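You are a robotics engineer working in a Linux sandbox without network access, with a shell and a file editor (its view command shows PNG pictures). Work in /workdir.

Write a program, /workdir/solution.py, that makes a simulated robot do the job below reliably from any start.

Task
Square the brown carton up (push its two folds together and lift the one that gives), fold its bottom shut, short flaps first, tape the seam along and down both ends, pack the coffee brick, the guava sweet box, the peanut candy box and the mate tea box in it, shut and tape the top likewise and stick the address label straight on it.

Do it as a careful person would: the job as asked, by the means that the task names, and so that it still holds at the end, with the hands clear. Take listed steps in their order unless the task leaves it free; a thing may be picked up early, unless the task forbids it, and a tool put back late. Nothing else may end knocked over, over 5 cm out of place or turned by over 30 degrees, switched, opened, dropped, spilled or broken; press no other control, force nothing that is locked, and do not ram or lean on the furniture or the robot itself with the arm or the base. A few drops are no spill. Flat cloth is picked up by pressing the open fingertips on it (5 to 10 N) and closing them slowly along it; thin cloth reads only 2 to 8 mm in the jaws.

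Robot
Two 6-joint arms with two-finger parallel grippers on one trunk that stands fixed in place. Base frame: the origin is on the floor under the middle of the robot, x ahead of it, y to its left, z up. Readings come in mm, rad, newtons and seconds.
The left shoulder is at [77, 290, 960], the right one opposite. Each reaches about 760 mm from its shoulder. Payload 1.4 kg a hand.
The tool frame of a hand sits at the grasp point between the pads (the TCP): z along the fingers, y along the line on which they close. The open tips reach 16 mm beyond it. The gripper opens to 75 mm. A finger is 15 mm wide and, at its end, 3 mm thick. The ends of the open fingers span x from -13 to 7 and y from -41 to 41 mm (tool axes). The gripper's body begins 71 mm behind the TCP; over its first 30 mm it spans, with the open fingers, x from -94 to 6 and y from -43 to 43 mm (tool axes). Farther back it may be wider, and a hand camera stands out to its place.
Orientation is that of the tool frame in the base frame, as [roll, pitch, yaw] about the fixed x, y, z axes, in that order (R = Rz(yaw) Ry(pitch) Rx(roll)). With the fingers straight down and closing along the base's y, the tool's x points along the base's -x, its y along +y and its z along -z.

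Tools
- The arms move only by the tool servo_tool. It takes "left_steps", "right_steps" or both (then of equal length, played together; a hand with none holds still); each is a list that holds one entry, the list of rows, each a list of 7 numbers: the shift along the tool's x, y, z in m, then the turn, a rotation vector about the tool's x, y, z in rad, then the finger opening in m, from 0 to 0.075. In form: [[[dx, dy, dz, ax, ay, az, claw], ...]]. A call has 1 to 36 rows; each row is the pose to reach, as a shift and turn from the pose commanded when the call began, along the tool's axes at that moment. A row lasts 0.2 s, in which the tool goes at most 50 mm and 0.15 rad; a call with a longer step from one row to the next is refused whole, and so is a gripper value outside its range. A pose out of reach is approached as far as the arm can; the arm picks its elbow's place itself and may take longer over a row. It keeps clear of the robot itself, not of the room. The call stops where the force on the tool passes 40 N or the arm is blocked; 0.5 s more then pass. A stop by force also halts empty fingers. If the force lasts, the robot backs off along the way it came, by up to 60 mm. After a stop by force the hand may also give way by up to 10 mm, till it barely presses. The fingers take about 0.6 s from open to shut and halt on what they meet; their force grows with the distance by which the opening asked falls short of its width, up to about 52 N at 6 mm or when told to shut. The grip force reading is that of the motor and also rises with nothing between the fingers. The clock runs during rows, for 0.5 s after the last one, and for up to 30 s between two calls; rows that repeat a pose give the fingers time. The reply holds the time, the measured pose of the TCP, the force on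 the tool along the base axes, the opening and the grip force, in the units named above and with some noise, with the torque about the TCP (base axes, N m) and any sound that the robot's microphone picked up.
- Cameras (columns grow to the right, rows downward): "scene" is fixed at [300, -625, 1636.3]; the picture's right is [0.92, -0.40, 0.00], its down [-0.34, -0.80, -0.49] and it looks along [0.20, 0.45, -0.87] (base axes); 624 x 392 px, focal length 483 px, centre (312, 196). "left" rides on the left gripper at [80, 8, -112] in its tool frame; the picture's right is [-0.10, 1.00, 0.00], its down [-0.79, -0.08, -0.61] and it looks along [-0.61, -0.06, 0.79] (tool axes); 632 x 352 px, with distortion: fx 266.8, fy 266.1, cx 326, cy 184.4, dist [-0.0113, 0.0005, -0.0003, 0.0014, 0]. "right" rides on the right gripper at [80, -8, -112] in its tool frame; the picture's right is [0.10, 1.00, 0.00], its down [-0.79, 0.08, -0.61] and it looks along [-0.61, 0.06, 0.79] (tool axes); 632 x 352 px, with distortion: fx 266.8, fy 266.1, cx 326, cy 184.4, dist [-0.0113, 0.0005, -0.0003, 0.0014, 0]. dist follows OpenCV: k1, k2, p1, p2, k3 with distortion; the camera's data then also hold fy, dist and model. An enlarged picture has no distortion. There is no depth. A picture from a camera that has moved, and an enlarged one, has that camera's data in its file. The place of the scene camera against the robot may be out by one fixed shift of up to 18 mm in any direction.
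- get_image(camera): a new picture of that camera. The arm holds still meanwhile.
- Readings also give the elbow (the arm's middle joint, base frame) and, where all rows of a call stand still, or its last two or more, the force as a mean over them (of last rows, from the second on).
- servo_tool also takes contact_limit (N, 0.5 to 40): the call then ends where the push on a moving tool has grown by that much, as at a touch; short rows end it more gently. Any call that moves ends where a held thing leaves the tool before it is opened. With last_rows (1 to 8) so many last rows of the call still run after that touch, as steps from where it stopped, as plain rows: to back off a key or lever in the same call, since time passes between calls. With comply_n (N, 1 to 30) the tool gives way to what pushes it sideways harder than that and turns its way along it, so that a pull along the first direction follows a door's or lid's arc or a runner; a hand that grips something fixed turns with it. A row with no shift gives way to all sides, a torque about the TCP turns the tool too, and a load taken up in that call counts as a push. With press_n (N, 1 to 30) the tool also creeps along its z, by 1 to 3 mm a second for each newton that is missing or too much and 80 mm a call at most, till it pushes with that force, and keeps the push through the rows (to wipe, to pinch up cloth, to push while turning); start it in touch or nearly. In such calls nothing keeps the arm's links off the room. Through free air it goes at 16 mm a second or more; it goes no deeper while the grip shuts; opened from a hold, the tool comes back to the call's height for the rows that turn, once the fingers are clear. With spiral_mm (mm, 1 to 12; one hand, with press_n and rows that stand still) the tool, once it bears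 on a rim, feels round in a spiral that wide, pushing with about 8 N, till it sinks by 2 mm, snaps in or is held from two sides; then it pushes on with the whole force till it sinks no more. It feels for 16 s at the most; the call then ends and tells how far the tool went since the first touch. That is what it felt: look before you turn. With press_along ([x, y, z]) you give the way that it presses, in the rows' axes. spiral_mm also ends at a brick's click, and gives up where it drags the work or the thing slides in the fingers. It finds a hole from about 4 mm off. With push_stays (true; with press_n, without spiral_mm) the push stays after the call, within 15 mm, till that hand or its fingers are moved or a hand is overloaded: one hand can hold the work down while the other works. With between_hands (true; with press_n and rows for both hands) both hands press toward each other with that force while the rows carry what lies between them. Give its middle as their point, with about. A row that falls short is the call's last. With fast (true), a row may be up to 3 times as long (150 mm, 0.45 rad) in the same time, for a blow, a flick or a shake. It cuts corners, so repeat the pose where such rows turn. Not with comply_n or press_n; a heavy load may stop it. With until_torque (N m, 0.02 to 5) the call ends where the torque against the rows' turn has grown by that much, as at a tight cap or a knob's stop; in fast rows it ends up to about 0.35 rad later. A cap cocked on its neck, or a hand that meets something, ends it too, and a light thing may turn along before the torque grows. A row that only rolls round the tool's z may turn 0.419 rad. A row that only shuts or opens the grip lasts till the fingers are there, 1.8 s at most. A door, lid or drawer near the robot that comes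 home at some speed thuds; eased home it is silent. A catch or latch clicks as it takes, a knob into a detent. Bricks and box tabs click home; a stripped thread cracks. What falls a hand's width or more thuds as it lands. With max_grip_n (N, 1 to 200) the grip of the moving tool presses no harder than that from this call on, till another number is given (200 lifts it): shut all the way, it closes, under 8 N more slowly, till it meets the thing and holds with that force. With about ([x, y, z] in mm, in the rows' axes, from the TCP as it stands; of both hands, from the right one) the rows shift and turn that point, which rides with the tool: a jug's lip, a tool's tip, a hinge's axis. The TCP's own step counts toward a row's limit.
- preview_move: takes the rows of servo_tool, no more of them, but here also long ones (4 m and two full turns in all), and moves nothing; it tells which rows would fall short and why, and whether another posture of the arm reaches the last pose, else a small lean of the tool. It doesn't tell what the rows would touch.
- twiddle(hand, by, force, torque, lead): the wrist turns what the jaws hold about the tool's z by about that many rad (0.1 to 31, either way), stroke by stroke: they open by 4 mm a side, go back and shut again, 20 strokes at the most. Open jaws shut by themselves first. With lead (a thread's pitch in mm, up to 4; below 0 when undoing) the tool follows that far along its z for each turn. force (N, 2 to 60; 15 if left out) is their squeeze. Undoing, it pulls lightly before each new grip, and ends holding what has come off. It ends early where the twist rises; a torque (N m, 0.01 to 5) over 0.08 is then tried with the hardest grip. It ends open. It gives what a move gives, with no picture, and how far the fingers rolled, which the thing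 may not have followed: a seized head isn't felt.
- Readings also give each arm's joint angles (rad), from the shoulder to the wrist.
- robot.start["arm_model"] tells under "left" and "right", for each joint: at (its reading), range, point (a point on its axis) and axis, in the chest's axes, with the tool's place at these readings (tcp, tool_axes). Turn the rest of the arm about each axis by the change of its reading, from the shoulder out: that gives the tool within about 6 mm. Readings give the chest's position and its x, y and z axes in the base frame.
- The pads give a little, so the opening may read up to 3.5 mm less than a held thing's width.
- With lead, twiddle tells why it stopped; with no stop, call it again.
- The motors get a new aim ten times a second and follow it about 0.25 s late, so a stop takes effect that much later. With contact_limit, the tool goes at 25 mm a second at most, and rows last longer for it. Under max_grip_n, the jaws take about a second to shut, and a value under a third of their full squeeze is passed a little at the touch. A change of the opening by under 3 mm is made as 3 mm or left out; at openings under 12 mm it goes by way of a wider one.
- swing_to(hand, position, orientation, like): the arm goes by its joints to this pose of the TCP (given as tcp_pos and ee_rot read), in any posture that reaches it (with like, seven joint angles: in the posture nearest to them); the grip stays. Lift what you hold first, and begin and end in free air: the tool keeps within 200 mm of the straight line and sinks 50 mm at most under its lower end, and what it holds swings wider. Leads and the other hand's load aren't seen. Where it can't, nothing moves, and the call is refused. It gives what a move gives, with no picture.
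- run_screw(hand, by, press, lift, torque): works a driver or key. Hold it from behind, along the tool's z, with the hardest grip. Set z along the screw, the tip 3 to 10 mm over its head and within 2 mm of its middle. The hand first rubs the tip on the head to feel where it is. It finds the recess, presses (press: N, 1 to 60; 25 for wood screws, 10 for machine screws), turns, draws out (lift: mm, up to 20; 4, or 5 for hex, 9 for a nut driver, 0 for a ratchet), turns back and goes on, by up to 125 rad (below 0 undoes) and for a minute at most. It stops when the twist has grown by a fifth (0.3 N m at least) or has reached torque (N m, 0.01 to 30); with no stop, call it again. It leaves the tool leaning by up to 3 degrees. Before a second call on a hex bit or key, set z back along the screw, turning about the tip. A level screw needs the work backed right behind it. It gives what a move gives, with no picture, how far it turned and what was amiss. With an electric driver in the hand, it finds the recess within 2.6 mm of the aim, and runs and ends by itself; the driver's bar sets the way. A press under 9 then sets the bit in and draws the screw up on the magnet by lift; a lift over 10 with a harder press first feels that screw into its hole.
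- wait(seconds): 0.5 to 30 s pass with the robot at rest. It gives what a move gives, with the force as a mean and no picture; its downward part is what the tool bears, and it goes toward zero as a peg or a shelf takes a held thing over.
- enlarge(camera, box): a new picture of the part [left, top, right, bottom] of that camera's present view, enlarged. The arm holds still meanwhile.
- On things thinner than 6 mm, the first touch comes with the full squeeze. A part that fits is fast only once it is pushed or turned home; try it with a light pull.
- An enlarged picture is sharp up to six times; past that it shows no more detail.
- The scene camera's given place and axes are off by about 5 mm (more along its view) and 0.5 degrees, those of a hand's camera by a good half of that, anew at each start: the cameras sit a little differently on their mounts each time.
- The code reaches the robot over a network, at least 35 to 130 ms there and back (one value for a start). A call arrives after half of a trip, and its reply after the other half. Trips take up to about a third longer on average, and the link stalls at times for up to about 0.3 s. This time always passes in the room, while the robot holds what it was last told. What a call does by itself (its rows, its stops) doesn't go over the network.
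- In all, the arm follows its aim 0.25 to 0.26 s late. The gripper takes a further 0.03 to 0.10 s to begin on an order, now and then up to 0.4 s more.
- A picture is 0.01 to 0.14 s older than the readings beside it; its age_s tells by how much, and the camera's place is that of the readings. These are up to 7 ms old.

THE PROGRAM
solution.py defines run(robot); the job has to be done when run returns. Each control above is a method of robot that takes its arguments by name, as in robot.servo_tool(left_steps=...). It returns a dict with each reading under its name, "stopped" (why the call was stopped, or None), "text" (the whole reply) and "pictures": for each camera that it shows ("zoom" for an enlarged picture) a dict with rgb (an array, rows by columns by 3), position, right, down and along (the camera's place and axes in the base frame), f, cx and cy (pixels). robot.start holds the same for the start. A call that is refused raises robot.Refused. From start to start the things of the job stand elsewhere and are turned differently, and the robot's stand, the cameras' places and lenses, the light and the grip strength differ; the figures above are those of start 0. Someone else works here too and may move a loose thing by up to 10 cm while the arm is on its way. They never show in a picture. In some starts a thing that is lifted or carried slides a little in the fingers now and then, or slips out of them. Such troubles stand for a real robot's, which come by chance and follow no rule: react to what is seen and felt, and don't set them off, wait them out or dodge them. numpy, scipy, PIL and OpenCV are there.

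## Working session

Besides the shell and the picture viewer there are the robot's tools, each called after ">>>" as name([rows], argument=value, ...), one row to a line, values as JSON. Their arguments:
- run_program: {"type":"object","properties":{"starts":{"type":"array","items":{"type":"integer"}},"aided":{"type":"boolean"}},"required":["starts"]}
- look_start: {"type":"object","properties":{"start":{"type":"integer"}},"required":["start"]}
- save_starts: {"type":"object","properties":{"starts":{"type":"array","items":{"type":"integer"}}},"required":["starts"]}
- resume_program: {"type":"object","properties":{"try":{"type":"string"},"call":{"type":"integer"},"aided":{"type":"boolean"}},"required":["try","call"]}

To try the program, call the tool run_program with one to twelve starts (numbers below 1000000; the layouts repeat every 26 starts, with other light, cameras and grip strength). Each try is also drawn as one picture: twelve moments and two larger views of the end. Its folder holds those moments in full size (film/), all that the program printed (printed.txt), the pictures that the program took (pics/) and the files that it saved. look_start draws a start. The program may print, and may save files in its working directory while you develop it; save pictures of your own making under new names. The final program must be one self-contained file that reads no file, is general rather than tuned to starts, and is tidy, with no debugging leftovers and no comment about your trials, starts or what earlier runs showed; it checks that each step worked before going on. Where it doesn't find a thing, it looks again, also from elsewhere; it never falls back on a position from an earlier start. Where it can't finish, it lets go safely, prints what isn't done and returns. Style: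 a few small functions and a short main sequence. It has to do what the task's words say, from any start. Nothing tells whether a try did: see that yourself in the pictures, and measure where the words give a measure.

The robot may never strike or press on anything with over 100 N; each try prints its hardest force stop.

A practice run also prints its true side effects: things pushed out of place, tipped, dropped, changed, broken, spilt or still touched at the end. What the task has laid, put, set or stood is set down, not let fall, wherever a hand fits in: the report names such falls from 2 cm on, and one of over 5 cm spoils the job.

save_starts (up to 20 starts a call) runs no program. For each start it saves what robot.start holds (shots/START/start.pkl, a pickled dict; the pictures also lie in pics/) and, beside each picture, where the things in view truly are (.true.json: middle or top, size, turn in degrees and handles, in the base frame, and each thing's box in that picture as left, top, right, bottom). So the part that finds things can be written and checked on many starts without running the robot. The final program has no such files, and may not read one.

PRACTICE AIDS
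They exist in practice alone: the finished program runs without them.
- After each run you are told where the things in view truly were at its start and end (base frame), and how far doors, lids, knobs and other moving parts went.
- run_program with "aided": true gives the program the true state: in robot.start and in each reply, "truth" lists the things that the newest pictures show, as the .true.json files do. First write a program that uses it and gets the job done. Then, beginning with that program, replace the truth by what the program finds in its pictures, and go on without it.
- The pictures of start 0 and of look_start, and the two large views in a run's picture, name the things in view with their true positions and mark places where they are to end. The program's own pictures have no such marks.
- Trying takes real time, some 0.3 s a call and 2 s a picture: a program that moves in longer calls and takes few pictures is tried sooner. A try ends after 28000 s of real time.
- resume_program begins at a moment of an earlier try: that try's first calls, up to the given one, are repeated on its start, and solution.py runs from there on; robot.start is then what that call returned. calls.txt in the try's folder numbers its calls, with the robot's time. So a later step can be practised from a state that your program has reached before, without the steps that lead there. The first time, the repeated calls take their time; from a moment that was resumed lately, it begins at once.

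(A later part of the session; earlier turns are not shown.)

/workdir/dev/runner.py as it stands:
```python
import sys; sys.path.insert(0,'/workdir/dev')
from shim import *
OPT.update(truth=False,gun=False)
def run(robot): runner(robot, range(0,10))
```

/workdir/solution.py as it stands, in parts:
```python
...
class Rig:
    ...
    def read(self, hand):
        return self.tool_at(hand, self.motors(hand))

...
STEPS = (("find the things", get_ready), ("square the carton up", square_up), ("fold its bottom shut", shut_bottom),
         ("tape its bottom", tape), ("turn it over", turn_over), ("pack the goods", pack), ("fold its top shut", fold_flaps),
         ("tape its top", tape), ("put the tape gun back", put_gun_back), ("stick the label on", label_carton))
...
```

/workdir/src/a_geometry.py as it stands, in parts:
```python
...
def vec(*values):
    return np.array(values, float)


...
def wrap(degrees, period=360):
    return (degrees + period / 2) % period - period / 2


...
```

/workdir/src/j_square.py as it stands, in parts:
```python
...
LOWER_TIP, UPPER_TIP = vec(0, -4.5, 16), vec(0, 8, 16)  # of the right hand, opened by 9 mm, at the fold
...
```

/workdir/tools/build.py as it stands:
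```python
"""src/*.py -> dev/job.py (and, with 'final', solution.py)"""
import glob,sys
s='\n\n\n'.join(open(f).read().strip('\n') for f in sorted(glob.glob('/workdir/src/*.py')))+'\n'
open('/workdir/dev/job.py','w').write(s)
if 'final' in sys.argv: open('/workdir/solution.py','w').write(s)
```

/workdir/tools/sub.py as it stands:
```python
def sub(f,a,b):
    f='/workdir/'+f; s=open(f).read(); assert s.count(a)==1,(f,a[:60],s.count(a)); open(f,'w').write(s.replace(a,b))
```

```bash
cd /workdir && grep -nE "#|print\(" dev/job.py | grep -v "# ------" | cut -c1-210
```

```text
140:STIFFNESS = vec(330, 300, 300, 15.5, 14, 9.5)  # N m per rad
141:FRICTION = np.radians([0.05, 0.25, 0.25, 0.9, 0.9, 0.9])  # how far each joint stays behind its aim
142:GIVE = np.radians([0.06, 0.06, 0.02, 0.45, 0.65, 0.5])  # per N m, beyond what the motors read
263:        self.weight = {hand: (0, TIP) for hand in SIDE}  # of what the hand carries, and where in its frame
421:# Where the left hand takes its pictures (x, y, z, heading, tilt, roll); the right one mirrors it.
427:# The usual errors of an arm's joint zeros, of its camera's place and turn, and of its TCP in the middle of its range.
570:ROLL, ROLLER = vec(33, 8, 29), vec(141, -50, 29)  # in the tape gun's frame
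572:FEEDER = 75  # its height
579:    at_first = pose((0, 0, TABLE + FEEDER))  # about how it lies when the job begins, once it has come to rest
584:        self.lie, self.falls, self.upset = np.eye(4), falls, False  # once upset, it may lie so turned, on these floors
665:        self.angles = dict.fromkeys(WALLS, 0.0) | {"corner": 2.0}  # of these flaps, and between the walls
666:        self.other_end = 0.0  # the angle of the other flaps
729:BINS = 12  # directions of edges
730:COARSE, MEDIUM, FINE = 14, 7, 3  # by how many mm an edge may lie off at the stages of a search
731:SURE, LIKELY, AS_EXPECTED = 0.3, 0.18, 0.06  # qualities of a fit, and what it adds that a thing is in its place
732:GRID = np.insert(np.moveaxis(np.mgrid[230:760:5.0, -800:400:5.0], 0, -1), 2, TABLE, axis=2)  # all that is in reach
734:PAINTS = {  # by how much lighter, redder and yellower than the table they are
822:        against = np.where(PAINTS["steel"](*colours), -0.1, -0.4)  # any paint may look like steel where it glares
864:        shapes = {len(twin.shape()): twin.shape() for twin in (thing.seen or thing, thing)}  # a strip of tape may be new
957:            votes /= 1 + (distance / 200) ** 4  # they share the tray
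997:SIGHT = unit(vec(-0.42, 0, 0.9))  # where a hand's camera sees best, in the tool's axes
1015:        self.last_missed = np.eye(4)  # where a thing was not seen from close by
1170:ASKEW = 10  # degrees by which a grip may lean and still hold
1171:HANDLE = vec(-50, -17, 27)  # where the gun is gripped: mostly ahead to move it, reversed to tape with it
1190:    print(f"Once more, as {miss}.")
1215:        if near_to(first, job.last_missed, 12, 8):  # it was found there again, so the view from here is poor
1276:    pull[0] = max(pull[0], nearest_corner(job, "tray")[0] + 60 - job.gun.frame[0, 3])  # well on the table
1331:LOWER_TIP, UPPER_TIP = vec(0, -4.5, 16), vec(0, 8, 16)  # of the right hand, opened by 9 mm, at the fold
1393:    end[:3, :3] = rot(Z, np.clip(np.degrees(rotvec(end @ inv(start))[2]), -3, 3)) @ end[:3, :3]  # the wrist falls short
1422:        if norm(lag) > 10:  # the fingertip sticks on the table
1589:    ahead = {hand: first[hand] + (first[hand] - first[other(hand)]) / 2 for hand in SIDE}  # so pressed, it holds against the other
1616:    flat_down = pose(by_its_end(carton, wall, 90)[:3, 3], job.goal["left"])  # where the wrist ends, the flap turns in the fingers
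1641:        if carton.folded("left") < 35:  # no room at the end: the pinch comes from above, where the flap gives way
1680:        clear = rot(Z, min(0, -56 - heading(axis[:3, 0])) * (hand == "left"))  # of the robot's trunk
1723:FLEX = 4.0  # by how much the roller is read deeper than it lies when it presses
1724:DROOP = -3.0  # and how far beside the seam, as the gun's weight bends the wrist
1818:    hover(job, (132, -20, -56), (132, -35, -56))  # lifted, as it would catch on the wall's edge
1858:PITCH = 12  # of the hand in the carton, at which its body and its camera pass between the short flaps
1859:SLOTS = [vec(x, y, -47) for y in (40, -24) for x in (44, -44)]  # on the carton's floor
1990:    lean = rot(X, np.interp(slot[1], (-24, 40), (-1.5, 12)))  # keeps the hand off the long walls
1992:    lowest = np.sort(np.vstack(good.parts(tool @ job.held["right"][1])[0])[:, 2])[:3].mean()  # a tilted box is pressed level
2000:    tilts = [(0, 0), (2.5, 3), (-2.5, -3), (-2.5, 3), (2.5, -3)]  # to get past a flap's edge on any side
2046:        for good in (good for good in waiting if inside(carton, good, 35)):  # the carton may have shoved it
2141:            print(f"Stopped, as {trouble}. Not done:", ", ".join(words for words, _ in STEPS[number:]))
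```

```bash
cd /workdir && head -3 src/a_geometry.py && python3 - <<'E'
s=open('src/a_geometry.py').read()
if not s.startswith('"""'):
    open('src/a_geometry.py','w').write('''"""Squares a flat carton up, shuts and tapes its bottom, packs four boxes in it, shuts and tapes its top and labels it.

The robot first calibrates its arms and cameras from pictures of the table, and finds each thing by fitting a model of it
to the pictures. It looks at what came of each step, and does the step again if need be. The main sequence is STEPS,
at the end of this file.
"""
'''+s)
E
python3 tools/build.py final && python3 - <<'E'
import ast,re
s=open('/workdir/solution.py').read(); t=ast.parse(s)
names=set()
for n in ast.walk(t):
    if isinstance(n,(ast.FunctionDef,ast.ClassDef)): names.add(n.name)
    if isinstance(n,(ast.Import,ast.ImportFrom)): names|={(a.asname or a.name) for a in n.names}
for n in t.body:
    if isinstance(n,ast.Assign): names|={x.id for g in n.targets for x in ast.walk(g) if isinstance(x,ast.Name)}
print('unused',[n for n in names if len(re.findall(r'\b'+n+r'\b',s))<2])
for f in ast.walk(t):
    if isinstance(f,ast.FunctionDef):
        st={x.id for x in ast.walk(f) if isinstance(x,ast.Name) and isinstance(x.ctx,ast.Store)}|{a.arg for a in f.args.args}
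        ld={x.id for x in ast.walk(f) if isinstance(x,ast.Name) and isinstance(x.ctx,ast.Load)}
        if st-ld-{'_','self'}: print(f.name,st-ld-{'_','self'})
print('file/truth use:',re.findall(r'\bopen\(|truth|pickle|imread|imwrite|np\.load|sleep',s),'lines',s.count('\n'),'longest',max(map(len,s.split('\n'))))
E
cp solution.py dev/final_129.py
```

```text
from contextlib import suppress
from copy import copy, deepcopy
from functools import lru_cache
unused ['run', 'wrap', 'LOWER_TIP']
find_things {'tone'}
file/truth use: [] lines 2153 longest 148
```

```bash
cd /workdir && grep -n "LOWER_TIP" -r src dev/shim.py tools | head; echo ---; grep -n "\bwrap\b" -r src dev/shim.py dev/runner.py tools/*.py | head -20; echo ---; grep -n "tone" src/g_find.py | head -40; echo; cat tools/build.py; cat tools/d.sh
```

```text
src/j_square.py:3:LOWER_TIP, UPPER_TIP = vec(0, -4.5, 16), vec(0, 8, 16)  # of the right hand, opened by 9 mm, at the fold
---
src/a_geometry.py:81:def wrap(degrees, period=360):
dev/shim.py:42:    if thing.name=='label' and t['centre'][2]>830 and thing.frame is not None: yaw=thing.yaw()+wrap(yaw-thing.yaw(),180)
dev/shim.py:57:    f,A=st; return (t.frame-f)[:3,3],wrap(t.yaw()-heading(f[:3,0]),per),{k:t.angles[k]-A[k] for k in A or {}}
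tools/inside.py:11:        out.append(L['thing'].name[:3]+I(f[:2,3])+'y%d'%wrap(heading(f[:3,0]),180)+' s'+I(at(inv(c.frame),vec(*map(int,s.groups())))[:2]))
tools/lab.py:7:    print(f.split('/')[-2],I(at(inv(F),L['centre'])),wrap(L['yaw']+90-c['yaw'],180),L['tilt'],end=' | ')
tools/vis.py:49:    return norm((t.frame-r.frame)[:2,3]),abs(wrap(t.yaw()-r.yaw(),per)),max([abs(t.angles[k]-r.angles[k]) for k in t.angles] or [0])
---
21:def tones(rgb, floor=6):
31:    image = blurred(tones(rgb, 25) * np.float32([1, 2.5, 2.5]), 0.8)
95:        colours = cv2.split(np.float32(tones(blurred(rgb, 1.2)) - view.table_tone))
214:    """Which of some points a picture shows, and their tones against the table's."""
217:    return shown > 0, np.float32(tones(rgb) - view.table_tone)
251:    for camera, tone in job.table_tone.items():
253:        tone += np.median(np.vstack([colours[shown] for shown, colours in looks]), 0)

"""src/*.py -> dev/job.py (and, with 'final', solution.py)"""
import glob,sys
s='\n\n\n'.join(open(f).read().strip('\n') for f in sorted(glob.glob('/workdir/src/*.py')))+'\n'
open('/workdir/dev/job.py','w').write(s)
if 'final' in sys.argv: open('/workdir/solution.py','w').write(s)
#!/bin/bash
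# d.sh STEPS START... : build, then dry runs on two processors
cd /workdir; python3 tools/build.py; s=$1; shift; echo "$@" | tr ' ' '\n' | xargs -P2 -I{} python3 tools/dry.py $s {}
```

```bash
cd /workdir && sed -n 75,90p src/a_geometry.py; sed -n 1,12p dev/shim.py; head -4 tools/inside.py tools/lab.py tools/vis.py; sed -n 244,256p src/g_find.py; sed -n 1,6p src/j_square.py; grep -n UPPER_TIP src/*.py
```

```text
def heading(v):
    return np.degrees(np.arctan2(v[1], v[0]))


def wrap(degrees, period=360):
    return (degrees + period / 2) % period - period / 2


def axes(z, x):
    """The turn whose z axis is z and whose x axis lies nearest to x."""
    y = unit(np.cross(z, x))
    return np.column_stack([np.cross(y, unit(z)), y, unit(z)])


"""Development harness round job.Job: log, truth in place of vision, checkpoints, saved looks, dry checks."""
import copy,hashlib,io,os,pickle,re,sys,time,traceback
os.environ.setdefault('OPENBLAS_NUM_THREADS','1')
import job
from job import *
from PIL import Image
cv2.setNumThreads(1)
np.set_printoptions(precision=1,suppress=True,linewidth=190)
DRY=[]; OPT=dict(truth=True,cache=True,keep=True); G=[None]
def log(*a):
    with open('log.txt','a') as f: print(*a,file=f)
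job.print=lambda *a:(log('PRINT',*a),print(*a))
==> tools/inside.py <==
"""inside.py RUNGLOB: true and seen places of the packed boxes in the carton's frame"""
from vis import *
for d in sorted(glob.glob('/workdir/runs/'+sys.argv[1])):
    out=[]

==> tools/lab.py <==
"""lab.py RUN... : the label's true place on the carton, and the goods'"""
import sys,glob; sys.path.insert(0,'/workdir/dev')
from shim import *
for r in sys.argv[1:]:

==> tools/vis.py <==
"""dataset helpers for the vision work"""
import sys,glob,warnings; sys.path.insert(0,'/workdir/tools')
from see import *
from copy import deepcopy
        return best_fit(thing.like(pose(spot, thing.frame if thing.seen else thing.at_first)), [views[k] for k in np.argsort(worth)[-6:]], others)

    adopt(thing, *best(map(fit_at, spots), first_of, SURE))


def find_things(job, views):
    """Looks for the things that have not been found yet. Tells whether all of them are known now."""
    for camera, tone in job.table_tone.items():
        looks = [colours_at(view, GRID[20:-15, 20:-30]) for view in views if view.camera == camera]
        tone += np.median(np.vstack([colours[shown] for shown, colours in looks]), 0)
    for thing in (thing for thing in job.things.values() if not thing.seen):
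        known = [other for other in job.things.values() if other.seen]
        loads = [other.middle() for other in known if other.name in CARRIES.get(thing.name, ())]
# ---------------------------------------------------------------- squaring the carton up

LOWER_TIP, UPPER_TIP = vec(0, -4.5, 16), vec(0, 8, 16)  # of the right hand, opened by 9 mm, at the fold


def ground(carton, frame=None):
src/j_square.py:3:LOWER_TIP, UPPER_TIP = vec(0, -4.5, 16), vec(0, 8, 16)  # of the right hand, opened by 9 mm, at the fold
src/j_square.py:19:    return base @ tip_at(spot, aim(160, np.interp(angle, (15, 60), (37, 25)), 90), UPPER_TIP)
src/j_square.py:98:              "right": loaded("right", pose((*right[:2, 3], height), right), -10 * along, UPPER_TIP)}, speed=30)
src/j_square.py:99:    off = (at(job.read("right"), UPPER_TIP) - at(at_right_fold(base, angle), UPPER_TIP)) @ along
src/j_square.py:112:        return loaded("right", tool, base[:3, :3] @ force, UPPER_TIP)
src/j_square.py:118:        if angle > 20 and norm(at(job.read("right"), UPPER_TIP) - at(at_right_fold(base, angle), UPPER_TIP)) > 22:
```

```bash
cd /workdir && cat > /tmp/e.py <<'EOF'
import sys; sys.path.insert(0,'/workdir/tools')
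from sub import sub
sub('src/j_square.py','LOWER_TIP, UPPER_TIP = vec(0, -4.5, 16), vec(0, 8, 16)  # of','UPPER_TIP = vec(0, 8, 16)  # of')
sub('src/a_geometry.py','''def wrap(degrees, period=360):
    return (degrees + period / 2) % period - period / 2


''','')
sub('dev/shim.py','from PIL import Image\n','from PIL import Image\ndef wrap(degrees, period=360): return (degrees + period / 2) % period - period / 2\n')
sub('src/g_find.py','for camera, tone in job.table_tone.items():','for camera in job.table_tone:')
sub('src/g_find.py','        tone += np.median','        job.table_tone[camera] += np.median')
EOF
python3 /tmp/e.py; python3 tools/build.py final; python3 -m pyflakes solution.py 2>&1 | head; diff solution.py dev/final_129.py; time tools/d.sh 0-9 0 | tail -8
```

```text
python3.13: No module named pyflakes
80a81,84
> def wrap(degrees, period=360):
>     return (degrees + period / 2) % period - period / 2
> 
> 
979c983
<     for camera in job.table_tone:
---
>     for camera, tone in job.table_tone.items():
981c985
<         job.table_tone[camera] += np.median(np.vstack([colours[shown] for shown, colours in looks]), 0)
---
>         tone += np.median(np.vstack([colours[shown] for shown, colours in looks]), 0)
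1333c1337
< UPPER_TIP = vec(0, 8, 16)  # of the right hand, opened by 9 mm, at the fold
---
> LOWER_TIP, UPPER_TIP = vec(0, -4.5, 16), vec(0, 8, 16)  # of the right hand, opened by 9 mm, at the fold
== 0 parkT:1111 L carton 0 | fold_long_flap:1617 L 2 j4 | stick_label:2084 L feeder 4 | dab:2078 hands 2 | pics 115 | real 73 s, sim 961 s, 416 calls
real	1m13.629s
user	1m13.369s
sys	0m0.157s
```

```bash
cd /workdir && cp solution.py dev/final_129.py && for s in 182 184 186 190 172 176 178; do echo -n "$s:$((s%26)) "; done; df -h /workdir | tail -1; free -m
```

```text
182:0 184:2 186:4 190:8 172:16 176:20 178:22 /dev/vda        252G   16G   66G  19% /
               total        used        free      shared  buff/cache   available
Mem:            3984         406        3482          13         369        3577
Swap:              0           0           0
```

>>> run_program(starts=[182,184,186,190,172,176,178])

```text
start 182: the program ran to its end; ended at 1368 s after 619 calls; force stops 0; side effects: none; picture: runs/129_start182/film.png
truly, at the start (base frame, mm): brown carton middle [520.0, -203.0, 742.0], turned -100.0 degrees; coffee brick middle [478.0, 60.0, 764.0], turned 93.0 degrees; brown carton inside top [476.0, -195.0, 818.0], turned -100.0 degrees; guava sweet box middle [476.0, 160.0, 761.0], turned 88.0 degrees; peanut candy box middle [392.0, 59.0, 763.0], turned 90.0 degrees; mate tea box middle [390.0, 159.0, 764.0], turned 94.0 degrees; address label middle [611.0, 29.0, 815.0], turned -99.0 degrees; brown carton left bottom flap middle [441.0, -163.0, 748.0], turned to 0.0 degrees (shut 90.0, open 0.0); brown carton front bottom flap middle [433.0, -187.0, 742.0], turned to 0.0 degrees (shut 90.0, open 0.0); brown carton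 back bottom flap middle [407.0, -335.0, 751.0], turned to 0.0 degrees (shut 90.0, open 0.0); brown carton left wall middle [525.0, -178.0, 748.0], turned to 2.0 degrees (shut 90.0, open 0.0); brown carton back wall middle [495.0, -350.0, 751.0], turned to 178.0 degrees (shut 90.0, open 0.0); brown carton left top flap middle [608.0, -193.0, 748.0], turned to 0.0 degrees (shut 90.0, open 0.0); brown carton front top flap middle [608.0, -218.0, 742.0], turned to 0.0 degrees (shut 90.0, open 0.0); brown carton back top flap middle [582.0, -366.0, 751.0], turned to 0.0 degrees (shut 90.0, open 0.0); pantry tray middle [434.0, 110.0, 746.0], turned 91.0 degrees
truly, at the end (base frame, mm): brown carton middle [482.0, -153.0, 792.0], turned -48.0 degrees; address label middle [403.0, -229.0, 845.0], turned -140.0 degrees; brown carton back wall middle [368.0, -255.0, 792.0], turned to 90.3 degrees (shut 90.0, open 0.0); brown carton back top flap middle [396.0, -230.0, 843.0], turned to 90.2 degrees (shut 90.0, open 0.0); brown carton right top flap middle [467.0, -252.0, 839.0], turned to 89.9 degrees (shut 90.0, open 0.0); brown carton right wall middle [492.0, -281.0, 792.0], turned to 89.7 degrees (shut 90.0, open 0.0); brown carton left top flap middle [383.0, -156.0, 839.0], turned to 89.9 degrees (shut 90.0, open 0.0); red tape gun middle [525.0, -570.0, 769.0], turned -20.0 degrees; brown carton front top flap middle [454.0, -178.0, 843.0], turned to 90.2 degrees (shut 90.0, open 0.0); brown carton left wall middle [357.0, -128.0, 792.0], turned to 89.7 degrees (shut 90.0, open 0.0)
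truly, parts that move: brown carton left bottom flap turns from 90 (shut) to 0 (open) degrees: 0 at the start, 0 to 125.3 on the way, 89.7 at the end; brown carton front bottom flap turns from 90 (shut) to 0 (open) degrees: 0 at the start, -2.1 to 90.3 on the way, 90 at the end; brown carton back bottom flap turns from 90 (shut) to 0 (open) degrees: 0 at the start, -11.6 to 90.3 on the way, 90 at the end; brown carton left wall turns from 90 (shut) to 0 (open) degrees: 2 at the start, 2 to 135 on the way, 89.7 at the end; brown carton back wall turns from 90 (shut) to 0 (open) degrees: 178 at the start, 45 to 178 on the way, 90.3 at the end; brown carton left top flap turns from 90 (shut) to 0 (open) degrees: 0 at the start, -2.8 to 111.5 on the way, 89.9 at the end; brown carton front top flap turns from 90 (shut) to 0 (open) degrees: 0 at the start, -14.8 to 90.3 on the way, 90.2 at the end; brown carton back top flap turns from 90 (shut) to 0 (open) degrees: 0 at the start, -3.1 to 90.3 on the way, 90.2 at the end

start 184: the program ran to its end; ended at 1349 s after 611 calls; force stops 0; side effects: none; picture: runs/129_start184/film.png
truly, at the start (base frame, mm): brown carton middle [431.0, -190.0, 742.0], turned -90.0 degrees; coffee brick middle [374.0, 162.0, 764.0], turned -94.0 degrees; brown carton inside top [386.0, -190.0, 818.0], turned -90.0 degrees; guava sweet box middle [363.0, 63.0, 761.0], turned -99.0 degrees; peanut candy box middle [460.0, 153.0, 763.0], turned -97.0 degrees; mate tea box middle [449.0, 53.0, 764.0], turned -93.0 degrees; address label middle [576.0, 83.0, 815.0], turned -113.0 degrees; brown carton left bottom flap middle [346.0, -166.0, 748.0], turned to 0.0 degrees (shut 90.0, open 0.0); brown carton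 front bottom flap middle [342.0, -191.0, 742.0], turned to 0.0 degrees (shut 90.0, open 0.0); brown carton back bottom flap middle [343.0, -341.0, 751.0], turned to 0.0 degrees (shut 90.0, open 0.0); brown carton left wall middle [431.0, -165.0, 748.0], turned to 2.0 degrees (shut 90.0, open 0.0); brown carton back wall middle [432.0, -340.0, 751.0], turned to 178.0 degrees (shut 90.0, open 0.0); brown carton left top flap middle [516.0, -164.0, 748.0], turned to 0.0 degrees (shut 90.0, open 0.0); brown carton front top flap middle [520.0, -189.0, 742.0], turned to 0.0 degrees (shut 90.0, open 0.0); brown carton back top flap middle [521.0, -339.0, 751.0], turned to 0.0 degrees (shut 90.0, open 0.0); red tape gun middle [492.0, -516.0, 769.0], turned -9.0 degrees
truly, at the end (base frame, mm): brown carton middle [483.0, -159.0, 792.0], turned -49.0 degrees; address label middle [404.0, -231.0, 845.0], turned -140.0 degrees; brown carton back wall middle [367.0, -260.0, 792.0], turned to 90.1 degrees (shut 90.0, open 0.0); brown carton back top flap middle [396.0, -235.0, 843.0], turned to 90.3 degrees (shut 90.0, open 0.0); red tape gun middle [493.0, -514.0, 769.0], turned -8.0 degrees; brown carton right top flap middle [467.0, -258.0, 839.0], turned to 89.9 degrees (shut 90.0, open 0.0); brown carton back bottom flap middle [396.0, -235.0, 742.0], turned to 90.0 degrees (shut 90.0, open 0.0); brown carton right wall middle [492.0, -287.0, 792.0], turned to 89.9 degrees (shut 90.0, open 0.0); brown carton left top flap middle [383.0, -162.0, 839.0], turned to 89.9 degrees (shut 90.0, open 0.0); brown carton front top flap middle [454.0, -184.0, 843.0], turned to 90.2 degrees (shut 90.0, open 0.0); brown carton left wall middle [358.0, -133.0, 792.0], turned to 89.9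 degrees (shut 90.0, open 0.0)
truly, parts that move: brown carton left bottom flap turns from 90 (shut) to 0 (open) degrees: 0 at the start, 0 to 127.5 on the way, 89.7 at the end; brown carton front bottom flap turns from 90 (shut) to 0 (open) degrees: 0 at the start, -1.5 to 90.3 on the way, 90 at the end; brown carton back bottom flap turns from 90 (shut) to 0 (open) degrees: 0 at the start, -12 to 90.3 on the way, 90 at the end; brown carton left wall turns from 90 (shut) to 0 (open) degrees: 2 at the start, 2 to 135 on the way, 89.9 at the end; brown carton back wall turns from 90 (shut) to 0 (open) degrees: 178 at the start, 45 to 178 on the way, 90.1 at the end; brown carton left top flap turns from 90 (shut) to 0 (open) degrees: 0 at the start, -1.2 to 112.5 on the way, 89.9 at the end; brown carton front top flap turns from 90 (shut) to 0 (open) degrees: 0 at the start, -16 to 90.3 on the way, 90.2 at the end; brown carton back top flap turns from 90 (shut) to 0 (open) degrees: 0 at the start, -2.6 to 90.3 on the way, 90.3 at the end
Once more, as the tape gun slipped out of the fingers.

start 186: the program ran to its end; ended at 1593 s after 706 calls; force stops 0; side effects: none; picture: runs/129_start186/film.png
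truly, at the start (base frame, mm): brown carton middle [481.0, -140.0, 742.0], turned -95.0 degrees; coffee brick middle [390.0, 188.0, 764.0], turned -88.0 degrees; brown carton inside top [436.0, -137.0, 818.0], turned -95.0 degrees; guava sweet box middle [390.0, 88.0, 761.0], turned -93.0 degrees; peanut candy box middle [476.0, 188.0, 763.0], turned -91.0 degrees; mate tea box middle [476.0, 88.0, 764.0], turned -87.0 degrees; address label middle [576.0, 141.0, 815.0], turned -85.0 degrees; brown carton left bottom flap middle [398.0, -108.0, 748.0], turned to 0.0 degrees (shut 90.0, open 0.0); brown carton front bottom flap middle [392.0, -133.0, 742.0], turned to 0.0 degrees (shut 90.0, open 0.0); pantry tray middle [433.0, 138.0, 746.0], turned -90.0 degrees; brown carton back bottom flap middle [380.0, -282.0, 751.0], turned to 0.0 degrees (shut 90.0, open 0.0); brown carton left wall middle [483.0, -115.0, 748.0], turned to 2.0 degrees (shut 90.0, open 0.0); brown carton right bottom flap middle [381.0, -308.0, 744.0], turned to -0.0 degrees (shut 90.0, open 0.0); brown carton back wall middle [468.0, -290.0, 751.0], turned to 178.0 degrees (shut 90.0, open 0.0); brown carton right wall middle [466.0, -315.0, 744.0], turned to 2.0 degrees (shut 90.0, open 0.0); brown carton left top flap middle [567.0, -122.0, 748.0], turned to 0.0 degrees (shut 90.0, open 0.0)
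truly, at the end (base frame, mm): brown carton middle [481.0, -164.0, 792.0], turned -49.0 degrees; mate tea box middle [442.0, -262.0, 767.0], turned 130.0 degrees; address label middle [402.0, -242.0, 845.0], turned -139.0 degrees; brown carton back wall middle [366.0, -266.0, 792.0], turned to 90.2 degrees (shut 90.0, open 0.0); brown carton back top flap middle [395.0, -241.0, 843.0], turned to 90.2 degrees (shut 90.0, open 0.0); brown carton right top flap middle [466.0, -263.0, 839.0], turned to 89.9 degrees (shut 90.0, open 0.0); red tape gun middle [506.0, -456.0, 769.0], turned -3.0 degrees; brown carton back bottom flap middle [395.0, -241.0, 742.0], turned to 90.0 degrees (shut 90.0, open 0.0); brown carton right wall middle [491.0, -292.0, 792.0], turned to 89.8 degrees (shut 90.0, open 0.0); brown carton left top flap middle [382.0, -168.0, 839.0], turned to 89.9 degrees (shut 90.0, open 0.0); brown carton front top flap middle [453.0, -190.0, 843.0], turned to 90.2 degrees (shut 90.0, open 0.0); brown carton left wall middle [356.0, -139.0, 792.0], turned to 89.8 degrees (shut 90.0, open 0.0)
truly, parts that move: brown carton left bottom flap turns from 90 (shut) to 0 (open) degrees: 0 at the start, 0 to 121.3 on the way, 89.7 at the end; brown carton front bottom flap turns from 90 (shut) to 0 (open) degrees: 0 at the start, -1.5 to 90.3 on the way, 90 at the end; brown carton back bottom flap turns from 90 (shut) to 0 (open) degrees: 0 at the start, -11.8 to 90.3 on the way, 90 at the end; brown carton left wall turns from 90 (shut) to 0 (open) degrees: 2 at the start, 2 to 135 on the way, 89.8 at the end; brown carton right bottom flap turns from 90 (shut) to 0 (open) degrees: -0 at the start, -0.3 to 130.3 on the way, 89.7 at the end; brown carton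 back wall turns from 90 (shut) to 0 (open) degrees: 178 at the start, 45 to 178 on the way, 90.2 at the end; brown carton right wall turns from 90 (shut) to 0 (open) degrees: 2 at the start, 2 to 135 on the way, 89.8 at the end; brown carton left top flap turns from 90 (shut) to 0 (open) degrees: 0 at the start, -0.8 to 109.7 on the way, 89.9 at the end
Once more, as the peanut candy box is no longer where it was.

start 190: the program ran to its end; ended at 1374 s after 631 calls; force stops 0; side effects: none; picture: runs/129_start190/film.png
truly, at the start (base frame, mm): brown carton middle [368.0, -244.0, 742.0], turned -102.0 degrees; coffee brick middle [416.0, 25.0, 764.0], turned 174.0 degrees; brown carton inside top [324.0, -235.0, 818.0], turned -102.0 degrees; guava sweet box middle [317.0, 38.0, 761.0], turned 169.0 degrees; peanut candy box middle [405.0, -60.0, 763.0], turned 171.0 degrees; mate tea box middle [306.0, -47.0, 764.0], turned 175.0 degrees; address label middle [526.0, -43.0, 815.0], turned -83.0 degrees; brown carton front bottom flap middle [281.0, -226.0, 742.0], turned to 0.0 degrees (shut 90.0, open 0.0); brown carton left bottom flap middle [290.0, -202.0, 748.0], turned to 0.0 degrees (shut 90.0, open 0.0); brown carton back bottom flap middle [250.0, -373.0, 751.0], turned to 0.0 degrees (shut 90.0, open 0.0); brown carton left wall middle [373.0, -220.0, 748.0], turned to 2.0 degrees (shut 90.0, open 0.0); brown carton back wall middle [337.0, -391.0, 751.0], turned to 178.0 degrees (shut 90.0, open 0.0); brown carton right bottom flap middle [248.0, -398.0, 744.0], turned to -0.0 degrees (shut 90.0, open 0.0); brown carton right wall middle [331.0, -416.0, 744.0], turned to 2.0 degrees (shut 90.0, open 0.0); brown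 carton left top flap middle [456.0, -237.0, 748.0], turned to 0.0 degrees (shut 90.0, open 0.0); brown carton front top flap middle [455.0, -263.0, 742.0], turned to 0.0 degrees (shut 90.0, open 0.0)
truly, at the end (base frame, mm): brown carton middle [479.0, -203.0, 792.0], turned -49.0 degrees; address label middle [394.0, -280.0, 845.0], turned -140.0 degrees; brown carton back wall middle [363.0, -304.0, 792.0], turned to 90.5 degrees (shut 90.0, open 0.0); brown carton back top flap middle [392.0, -279.0, 843.0], turned to 90.3 degrees (shut 90.0, open 0.0); red tape gun middle [449.0, -578.0, 769.0], turned -6.0 degrees; brown carton right top flap middle [462.0, -302.0, 839.0], turned to 89.9 degrees (shut 90.0, open 0.0); brown carton back bottom flap middle [392.0, -279.0, 742.0], turned to 90.0 degrees (shut 90.0, open 0.0); brown carton left top flap middle [379.0, -205.0, 839.0], turned to 89.9 degrees (shut 90.0, open 0.0); brown carton right wall middle [487.0, -331.0, 792.0], turned to 89.5 degrees (shut 90.0, open 0.0); brown carton front top flap middle [450.0, -228.0, 843.0], turned to 90.2 degrees (shut 90.0, open 0.0); brown carton left wall middle [354.0, -176.0, 792.0], turned to 89.5 degrees (shut 90.0, open 0.0); brown carton front bottom flap middle [450.0, -228.0, 742.0], turned to 90.0 degrees (shut 90.0, open 0.0)
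truly, parts that move: brown carton front bottom flap turns from 90 (shut) to 0 (open) degrees: 0 at the start, -1.5 to 90.3 on the way, 90 at the end; brown carton left bottom flap turns from 90 (shut) to 0 (open) degrees: 0 at the start, 0 to 131.4 on the way, 89.7 at the end; brown carton back bottom flap turns from 90 (shut) to 0 (open) degrees: 0 at the start, -12.1 to 90.3 on the way, 90 at the end; brown carton left wall turns from 90 (shut) to 0 (open) degrees: 2 at the start, 2 to 135 on the way, 89.5 at the end; brown carton back wall turns from 90 (shut) to 0 (open) degrees: 178 at the start, 45 to 178 on the way, 90.5 at the end; brown carton right bottom flap turns from 90 (shut) to 0 (open) degrees: -0 at the start, -0.1 to 131.5 on the way, 89.7 at the end; brown carton right wall turns from 90 (shut) to 0 (open) degrees: 2 at the start, 2 to 135 on the way, 89.5 at the end; brown carton left top flap turns from 90 (shut) to 0 (open) degrees: 0 at the start, 0 to 110.7 on the way, 89.9 at the end
Once more, as the fingers didn't get hold of the coffee brick.

start 172: the program ran to its end; ended at 1488 s after 678 calls; force stops 0; side effects: none; picture: runs/129_start172/film.png
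truly, at the start (base frame, mm): brown carton middle [454.0, -233.0, 742.0], turned -110.0 degrees; coffee brick middle [383.0, 108.0, 764.0], turned -88.0 degrees; brown carton inside top [412.0, -217.0, 818.0], turned -110.0 degrees; guava sweet box middle [383.0, 8.0, 761.0], turned -93.0 degrees; peanut candy box middle [469.0, 109.0, 763.0], turned -91.0 degrees; mate tea box middle [469.0, 9.0, 764.0], turned -87.0 degrees; address label middle [562.0, 61.0, 815.0], turned -84.0 degrees; brown carton left bottom flap middle [383.0, -180.0, 748.0], turned to 0.0 degrees (shut 90.0, open 0.0); brown carton front bottom flap middle [371.0, -202.0, 742.0], turned to 0.0 degrees (shut 90.0, open 0.0); brown carton left wall middle [463.0, -209.0, 748.0], turned to 2.0 degrees (shut 90.0, open 0.0); brown carton back bottom flap middle [319.0, -343.0, 751.0], turned to 0.0 degrees (shut 90.0, open 0.0); brown carton right bottom flap middle [314.0, -368.0, 744.0], turned to -0.0 degrees (shut 90.0, open 0.0); brown carton back wall middle [402.0, -374.0, 751.0], turned to 178.0 degrees (shut 90.0, open 0.0); pantry tray middle [426.0, 58.0, 746.0], turned -90.0 degrees; brown carton left top flap middle [542.0, -238.0, 748.0], turned to 0.0 degrees (shut 90.0, open 0.0); brown carton right wall middle [394.0, -397.0, 744.0], turned to 2.0 degrees (shut 90.0, open 0.0)
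truly, at the end (base frame, mm): brown carton middle [485.0, -162.0, 792.0], turned -49.0 degrees; address label middle [402.0, -236.0, 845.0], turned -140.0 degrees; brown carton back wall middle [368.0, -262.0, 792.0], turned to 90.1 degrees (shut 90.0, open 0.0); brown carton back top flap middle [397.0, -238.0, 843.0], turned to 90.3 degrees (shut 90.0, open 0.0); brown carton right top flap middle [468.0, -261.0, 839.0], turned to 89.9 degrees (shut 90.0, open 0.0); red tape gun middle [497.0, -589.0, 769.0], turned 6.0 degrees; brown carton right wall middle [493.0, -290.0, 792.0], turned to 89.9 degrees (shut 90.0, open 0.0); brown carton left top flap middle [385.0, -164.0, 839.0], turned to 89.9 degrees (shut 90.0, open 0.0); brown carton front top flap middle [456.0, -187.0, 843.0], turned to 90.2 degrees (shut 90.0, open 0.0); brown carton left wall middle [360.0, -135.0, 792.0], turned to 89.9 degrees (shut 90.0, open 0.0)
truly, parts that move: brown carton left bottom flap turns from 90 (shut) to 0 (open) degrees: 0 at the start, -1.1 to 127.2 on the way, 89.7 at the end; brown carton front bottom flap turns from 90 (shut) to 0 (open) degrees: 0 at the start, -1.5 to 90.3 on the way, 90.1 at the end; brown carton left wall turns from 90 (shut) to 0 (open) degrees: 2 at the start, 2 to 135 on the way, 89.9 at the end; brown carton back bottom flap turns from 90 (shut) to 0 (open) degrees: 0 at the start, -12.1 to 90.3 on the way, 90 at the end; brown carton right bottom flap turns from 90 (shut) to 0 (open) degrees: -0 at the start, -0.2 to 130.5 on the way, 89.7 at the end; brown carton back wall turns from 90 (shut) to 0 (open) degrees: 178 at the start, 45 to 178 on the way, 90.1 at the end; brown carton left top flap turns from 90 (shut) to 0 (open)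 degrees: 0 at the start, -2.1 to 114.3 on the way, 89.9 at the end; brown carton right wall turns from 90 (shut) to 0 (open) degrees: 2 at the start, 2 to 135 on the way, 89.9 at the end
Once more, as the fingers didn't get hold of a flap.
Once more, as the fingers didn't get hold of a flap.
Once more, as the fingers didn't get hold of a flap.

start 176: the program ran to its end; ended at 1160 s after 440 calls; force stops 6, the hardest at 40 N; side effects: none; picture: runs/129_start176/film.png
truly, at the start (base frame, mm): brown carton middle [459.0, -157.0, 742.0], turned -88.0 degrees; coffee brick middle [355.0, 13.0, 764.0], turned 12.0 degrees; brown carton inside top [415.0, -159.0, 818.0], turned -88.0 degrees; guava sweet box middle [454.0, 30.0, 761.0], turned 7.0 degrees; peanut candy box middle [341.0, 98.0, 763.0], turned 9.0 degrees; mate tea box middle [439.0, 115.0, 764.0], turned 13.0 degrees; address label middle [574.0, 86.0, 815.0], turned -79.0 degrees; brown carton left bottom flap middle [374.0, -135.0, 748.0], turned to 0.0 degrees (shut 90.0, open 0.0); brown carton front bottom flap middle [370.0, -160.0, 742.0], turned to 0.0 degrees (shut 90.0, open 0.0); pantry tray middle [397.0, 64.0, 746.0], turned 10.0 degrees; brown carton back bottom flap middle [375.0, -310.0, 751.0], turned to 0.0 degrees (shut 90.0, open 0.0); brown carton left wall middle [458.0, -132.0, 748.0], turned to 2.0 degrees (shut 90.0, open 0.0); brown carton back wall middle [464.0, -307.0, 751.0], turned to 178.0 degrees (shut 90.0, open 0.0); brown carton left top flap middle [543.0, -129.0, 748.0], turned to 0.0 degrees (shut 90.0, open 0.0); brown carton front top flap middle [548.0, -154.0, 742.0], turned to 0.0 degrees (shut 90.0, open 0.0); brown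 carton back top flap middle [553.0, -304.0, 751.0], turned to 0.0 degrees (shut 90.0, open 0.0)
truly, at the end (base frame, mm): brown carton middle [367.0, -262.0, 866.0], turned -49.0 degrees; coffee brick middle [355.0, 13.0, 764.0], turned 12.0 degrees; peanut candy box middle [341.0, 98.0, 763.0], turned 9.0 degrees; mate tea box middle [439.0, 115.0, 764.0], turned 13.0 degrees; address label middle [574.0, 86.0, 815.0], turned -79.0 degrees; brown carton front bottom flap middle [390.0, -242.0, 940.0], turned to 53.0 degrees (shut 90.0, open 0.0); brown carton front top flap middle [367.0, -261.0, 778.0], turned to 0.7 degrees (shut 90.0, open 0.0); brown carton right bottom flap middle [470.0, -261.0, 914.0], turned to 88.8 degrees (shut 90.0, open 0.0); brown carton right wall middle [494.0, -291.0, 866.0], turned to 87.5 degrees (shut 90.0, open 0.0); brown carton left bottom flap middle [384.0, -167.0, 914.0], turned to 88.8 degrees (shut 90.0, open 0.0); brown carton right top flap middle [492.0, -289.0, 782.0], turned to 3.3 degrees (shut 90.0, open 0.0); brown carton left wall middle [360.0, -137.0, 866.0], turned to 87.5 degrees (shut 90.0, open 0.0); brown carton back bottom flap middle [464.0, -186.0, 940.0], turned to 53.1 degrees (shut 90.0, open 0.0); brown carton left top flap middle [361.0, -137.0, 782.0], turned to 1.1 degrees (shut 90.0, open 0.0); brown carton back wall middle [487.0, -166.0, 866.0], turned to 92.5 degrees (shut 90.0, open 0.0)
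truly, parts that move: brown carton left bottom flap turns from 90 (shut) to 0 (open) degrees: 0 at the start, 0 to 126.8 on the way, 88.8 at the end; brown carton front bottom flap turns from 90 (shut) to 0 (open) degrees: 0 at the start, -1.5 to 90.3 on the way, 53 at the end; brown carton back bottom flap turns from 90 (shut) to 0 (open) degrees: 0 at the start, -12.1 to 90.3 on the way, 53.1 at the end; brown carton left wall turns from 90 (shut) to 0 (open) degrees: 2 at the start, 2 to 135 on the way, 87.5 at the end; brown carton back wall turns from 90 (shut) to 0 (open) degrees: 178 at the start, 45 to 178 on the way, 92.5 at the end; brown carton left top flap turns from 90 (shut) to 0 (open) degrees: 0 at the start, 0 to 1.2 on the way, 1.1 at the end; brown carton front top flap turns from 90 (shut) to 0 (open) degrees: 0 at the start, 0 to 1.6 on the way, 0.7 at the end; brown carton back top flap turns from 90 (shut) to 0 (open) degrees: 0 at the start, 0 to 1.4 on the way, 0.5 at the end
Once more, as the tape gun slipped out of the fingers.
Stopped, as the tape gun didn't come right in 12 tries. Not done: tape its bottom, turn it over, pack the goods, fold its top shut, tape its top, put the tape gun back, stick the label on

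start 178: the program ran to its end; ended at 1348 s after 604 calls; force stops 0; side effects: none; picture: runs/129_start178/film.png
truly, at the start (base frame, mm): brown carton middle [535.0, -241.0, 742.0], turned -89.0 degrees; coffee brick middle [412.0, -51.0, 764.0], turned 12.0 degrees; brown carton inside top [491.0, -242.0, 818.0], turned -89.0 degrees; guava sweet box middle [511.0, -34.0, 761.0], turned 7.0 degrees; peanut candy box middle [397.0, 34.0, 763.0], turned 9.0 degrees; mate tea box middle [496.0, 51.0, 764.0], turned 13.0 degrees; address label middle [615.0, -17.0, 815.0], turned -93.0 degrees; brown carton left bottom flap middle [450.0, -217.0, 748.0], turned to 0.0 degrees (shut 90.0, open 0.0); brown carton front bottom flap middle [446.0, -242.0, 742.0], turned to 0.0 degrees (shut 90.0, open 0.0); brown carton back bottom flap middle [449.0, -392.0, 751.0], turned to 0.0 degrees (shut 90.0, open 0.0); brown carton left wall middle [535.0, -216.0, 748.0], turned to 2.0 degrees (shut 90.0, open 0.0); brown carton back wall middle [538.0, -391.0, 751.0], turned to 178.0 degrees (shut 90.0, open 0.0); pantry tray middle [454.0, 0.0, 746.0], turned 10.0 degrees; brown carton left top flap middle [620.0, -214.0, 748.0], turned to 0.0 degrees (shut 90.0, open 0.0); brown carton front top flap middle [624.0, -239.0, 742.0], turned to 0.0 degrees (shut 90.0, open 0.0); brown carton back top flap middle [627.0, -389.0, 751.0], turned to 0.0 degrees (shut 90.0, open 0.0)
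truly, at the end (base frame, mm): brown carton middle [479.0, -202.0, 792.0], turned -49.0 degrees; address label middle [394.0, -280.0, 845.0], turned -141.0 degrees; brown carton back wall middle [363.0, -303.0, 792.0], turned to 90.3 degrees (shut 90.0, open 0.0); brown carton back top flap middle [392.0, -278.0, 843.0], turned to 90.2 degrees (shut 90.0, open 0.0); brown carton right top flap middle [462.0, -301.0, 839.0], turned to 89.9 degrees (shut 90.0, open 0.0); brown carton left top flap middle [379.0, -204.0, 839.0], turned to 89.9 degrees (shut 90.0, open 0.0); brown carton right wall middle [487.0, -329.0, 792.0], turned to 89.7 degrees (shut 90.0, open 0.0); brown carton front top flap middle [450.0, -227.0, 843.0], turned to 90.2 degrees (shut 90.0, open 0.0); brown carton left wall middle [354.0, -175.0, 792.0], turned to 89.7 degrees (shut 90.0, open 0.0); red tape gun middle [528.0, -618.0, 769.0], turned 2.0 degrees
truly, parts that move: brown carton left bottom flap turns from 90 (shut) to 0 (open) degrees: 0 at the start, 0 to 121.9 on the way, 89.7 at the end; brown carton front bottom flap turns from 90 (shut) to 0 (open) degrees: 0 at the start, -1.5 to 90.3 on the way, 90 at the end; brown carton back bottom flap turns from 90 (shut) to 0 (open) degrees: 0 at the start, -12.2 to 90.3 on the way, 90 at the end; brown carton left wall turns from 90 (shut) to 0 (open) degrees: 2 at the start, 2 to 135 on the way, 89.7 at the end; brown carton back wall turns from 90 (shut) to 0 (open) degrees: 178 at the start, 45 to 178 on the way, 90.3 at the end; brown carton left top flap turns from 90 (shut) to 0 (open) degrees: 0 at the start, 0 to 112.3 on the way, 89.9 at the end; brown carton front top flap turns from 90 (shut) to 0 (open) degrees: 0 at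 the start, -13.5 to 90.3 on the way, 90.2 at the end; brown carton back top flap turns from 90 (shut) to 0 (open) degrees: 0 at the start, -2.5 to 90.3 on the way, 90.2 at the end
```

```bash
cd /workdir && python3 tools/chk.py 129; ls runs/129_start176 runs/129_start176/pics | head -30; ls runs/129_start176/pics | wc -l; cat src/l_tape.py
```

```text
172 passes 2 [326, 676]
runs/129_start176:
calls.txt
film
film.png
pics
printed.txt
solution.py

runs/129_start176/pics:
000_left.json
000_left.png
000_right.json
000_right.png
000_scene.json
000_scene.png
006_scene.json
006_scene.png
007_zoom.json
007_zoom.png
008_zoom.json
008_zoom.png
009_zoom.json
009_zoom.png
010_zoom.json
010_zoom.png
012_left.json
012_left.png
015_left.json
015_left.png
017_left.json
230
# ---------------------------------------------------------------- taping

STRIP = block((-103, 103), (-24, 24), (54, 54.6))
FLEX = 4.0  # by how much the roller is read deeper than it lies when it presses
DROOP = -3.0  # and how far beside the seam, as the gun's weight bends the wrist


def seam(carton):
    """The frame in the middle of the shut end; the tape is drawn along its x."""
    return carton.frame @ flat(0, 0, 54, 180)


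def hold_shut(job, aside):
    """The left hand gathers both long flaps between its open fingers, and presses them down.
    Tells how far beside the seam it has come to rest."""
    carton = job.carton
    tool = seam(carton) @ tip_at((30, aside, 0), aim(180, 55))
    between = np.mean([at(carton.flap(wall), (0, -BOARD, FLAP)) for wall in ("near", "far")], 0) - carton.frame[:3, 3]
    job.travel("left", pose((*between[:2], 80)) @ tool, 75)
    job.settle("left")
    job.go("left", pose((*between[:2], 40)) @ tool, speed=40)
    job.go("left", pose(15 * Z) @ tool, 55, speed=30)
    job.go("left", loaded("left", pose(2 * Z) @ tool, -24 * Z), speed=30)
    carton.angles.update(near=90.0, far=90.0)
    job.look(carton, ["right"])
    return at(inv(seam(carton)) @ job.read("left"), TIP)[1]


def hold_aside(job):
    """The left hand makes way for the gun, and goes on pressing beside the seam."""
    line = seam(job.carton)
    tool = line @ tip_at((10, -56, 2), aim(138, 65, -90))
    job.go("left", pose(25 * Z + 20 * line[:3, 0]) @ job.read("left"), speed=80)
    job.go("left", pose(25 * Z) @ tool, 0)
    job.go("left", loaded("left", tool, -24 * Z), speed=40)


def gun_at(job, x, z, lean, push=(0, 0, 0), off=(0, 0, 0)):
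    """The right hand's pose for the roller to lie at a place by the seam, and to push there."""
    line = seam(job.carton)
    frame = line @ pose(vec(x, DROOP, z) + off, rot(Y, -lean) @ axes(Y, -Z)) @ pose(-ROLLER)
    return loaded("right", job.carrying("right", frame), line[:3, :3] @ push, at(job.held["right"][1], ROLLER))


def way_to_carton(job):
    """The right hand's way with the gun, which stays low and is turned on its nose before it comes near."""
    start, end = job.goal["right"], gun_at(job, -165, -54, 12)
    joints = np.r_[job.motors_for("right", start)[0], job.motors_for("right", end)[1:]]
    tools = job.joint_way("right", start, job.tool_at("right", joints))
    return [pose((TABLE + 28 - job.body("right", tool)[:, 2].min()) * Z) @ tool for tool in tools] + [end]


def hover(job, *places):
    job.go("right", [gun_at(job, *place) for place in places], speed=60, spin=30, hold=1)
    job.settle("right", at(job.held["right"][1], ROLLER))


def unrolled(job):
    """The most rips that were heard with no snap between them; the roll gives one for each 20 mm that stick."""
    return max(piece.count("rip") for piece in " ".join(job.heard).split("snap"))


def roll(job, inward, force, places, rips):
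    """Presses the tape on place by place, harder where it doesn't take, till so many rips are heard.
    Tells whether they were, and how far the face has given way."""
    off = FLEX * inward
    job.heard.clear()
    for number, (x, z, lean) in enumerate(places):
        due = min(unrolled(job) + 1, number + 1, rips)
        for more in (0, 1, 2.5):
            done = job.go("right", gun_at(job, x, z, lean, (force + more) * inward, off), speed=25, spin=25, hold=1)
            error = at(inv(seam(job.carton)) @ job.gun.frame, ROLLER) - (x, DROOP, z)
            off = np.where(inward, np.clip(error, -15, 15), np.clip(off - 0.6 * error, -25, 25))
            if not done or error @ inward > 20:
                return False, 0
            if unrolled(job) >= due:
                break
        if min(unrolled(job), number + 1) >= rips:
            break
    return unrolled(job) >= rips, off @ inward - FLEX


def draw_tape(job):
    """Rolls the tape up the right end, along the seam in two stretches, and down the left end.
    Yields for each of them whether it took."""
    def along(*xs):
        return [(x, 12.5, np.interp(x, (-30, 45, 90), (0, -16, -32))) for x in xs]

    hover(job, (-136, -54, 12))
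    took, slid = roll(job, X, 4.5, [(-116, z, 12) for z in (-52, -36, -18, -11, -61)], 3)
    job.carton.frame = job.carton.frame @ pose(-slid * X)
    hover(job, (-128, -14, 12), (-122, 25, 5), (-90, 25, 0))
    yield took
    yield roll(job, -Z, 7, along(-90, -68, -50, -30, -24), 4)[0]
    hold_aside(job)
    yield roll(job, -Z, 7, along(-7, 10, 30, 50, 70, 89, 95), 6)[0]
    hover(job, (92, 26, -36), (134, 22, -54), (132, -20, -56))
    edge, _ = roll(job, -X, 4.5, [(116, -20, -56)], 1)
    hover(job, (132, -20, -56), (132, -35, -56))  # lifted, as it would catch on the wall's edge
    took, _ = roll(job, -X, 4.5, [(116, z, -56) for z in (-35, -50, -57)], 2)
    job.go("right", [gun_at(job, 134, -40, -56), gun_at(job, 150, 50, -40)], speed=60)
    yield edge and took


def tape(job):
    carton, gun, taped, aside = job.carton, job.gun, np.zeros(4, bool), 0

    def shut():
        return carton.folded("near", "far") > 75

    def act():
        nonlocal aside
        if max(carton.angles["near"], carton.angles["far"]) < 70:
            reposition(job, TAPE_YAW)
        gun_at_hand(job)
        beside = hold_shut(job, aside)
        if abs(beside) > 22 or not shut():
            aside -= 7 * np.sign(beside)
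            raise Missed("the long flaps didn't shut")
        park = gun.frame
        take_gun(job, REVERSED, 30)
        way = way_to_carton(job)
        job.go("right", way, speed=220)
        for stretch, took in enumerate(draw_tape(job)):
            taped[stretch] |= took
            if not taped[stretch]:
                break
        carton.solids = [STRIP] if taped[2] else []
        job.go("left", job.raised("left", job.read("left") @ pose(-40 * Z), 30))
        job.go("right", [gun_at(job, *place) for place in ((-30, 50, -5), (-165, 45, 5))] + way[-2::-1], speed=210)
        put_down(job, "right", park, 60)
        job.look(gun, ["right"])

    persist(job, carton, lambda: shut() and taped.all(), act, 9)Traceback (most recent call last):
  File "/workdir/tools/chk.py", line 21, in <module>
    bot=after[split]; top=T[-1]
        ~~~~~^^^^^^^
IndexError: list index out of range
```

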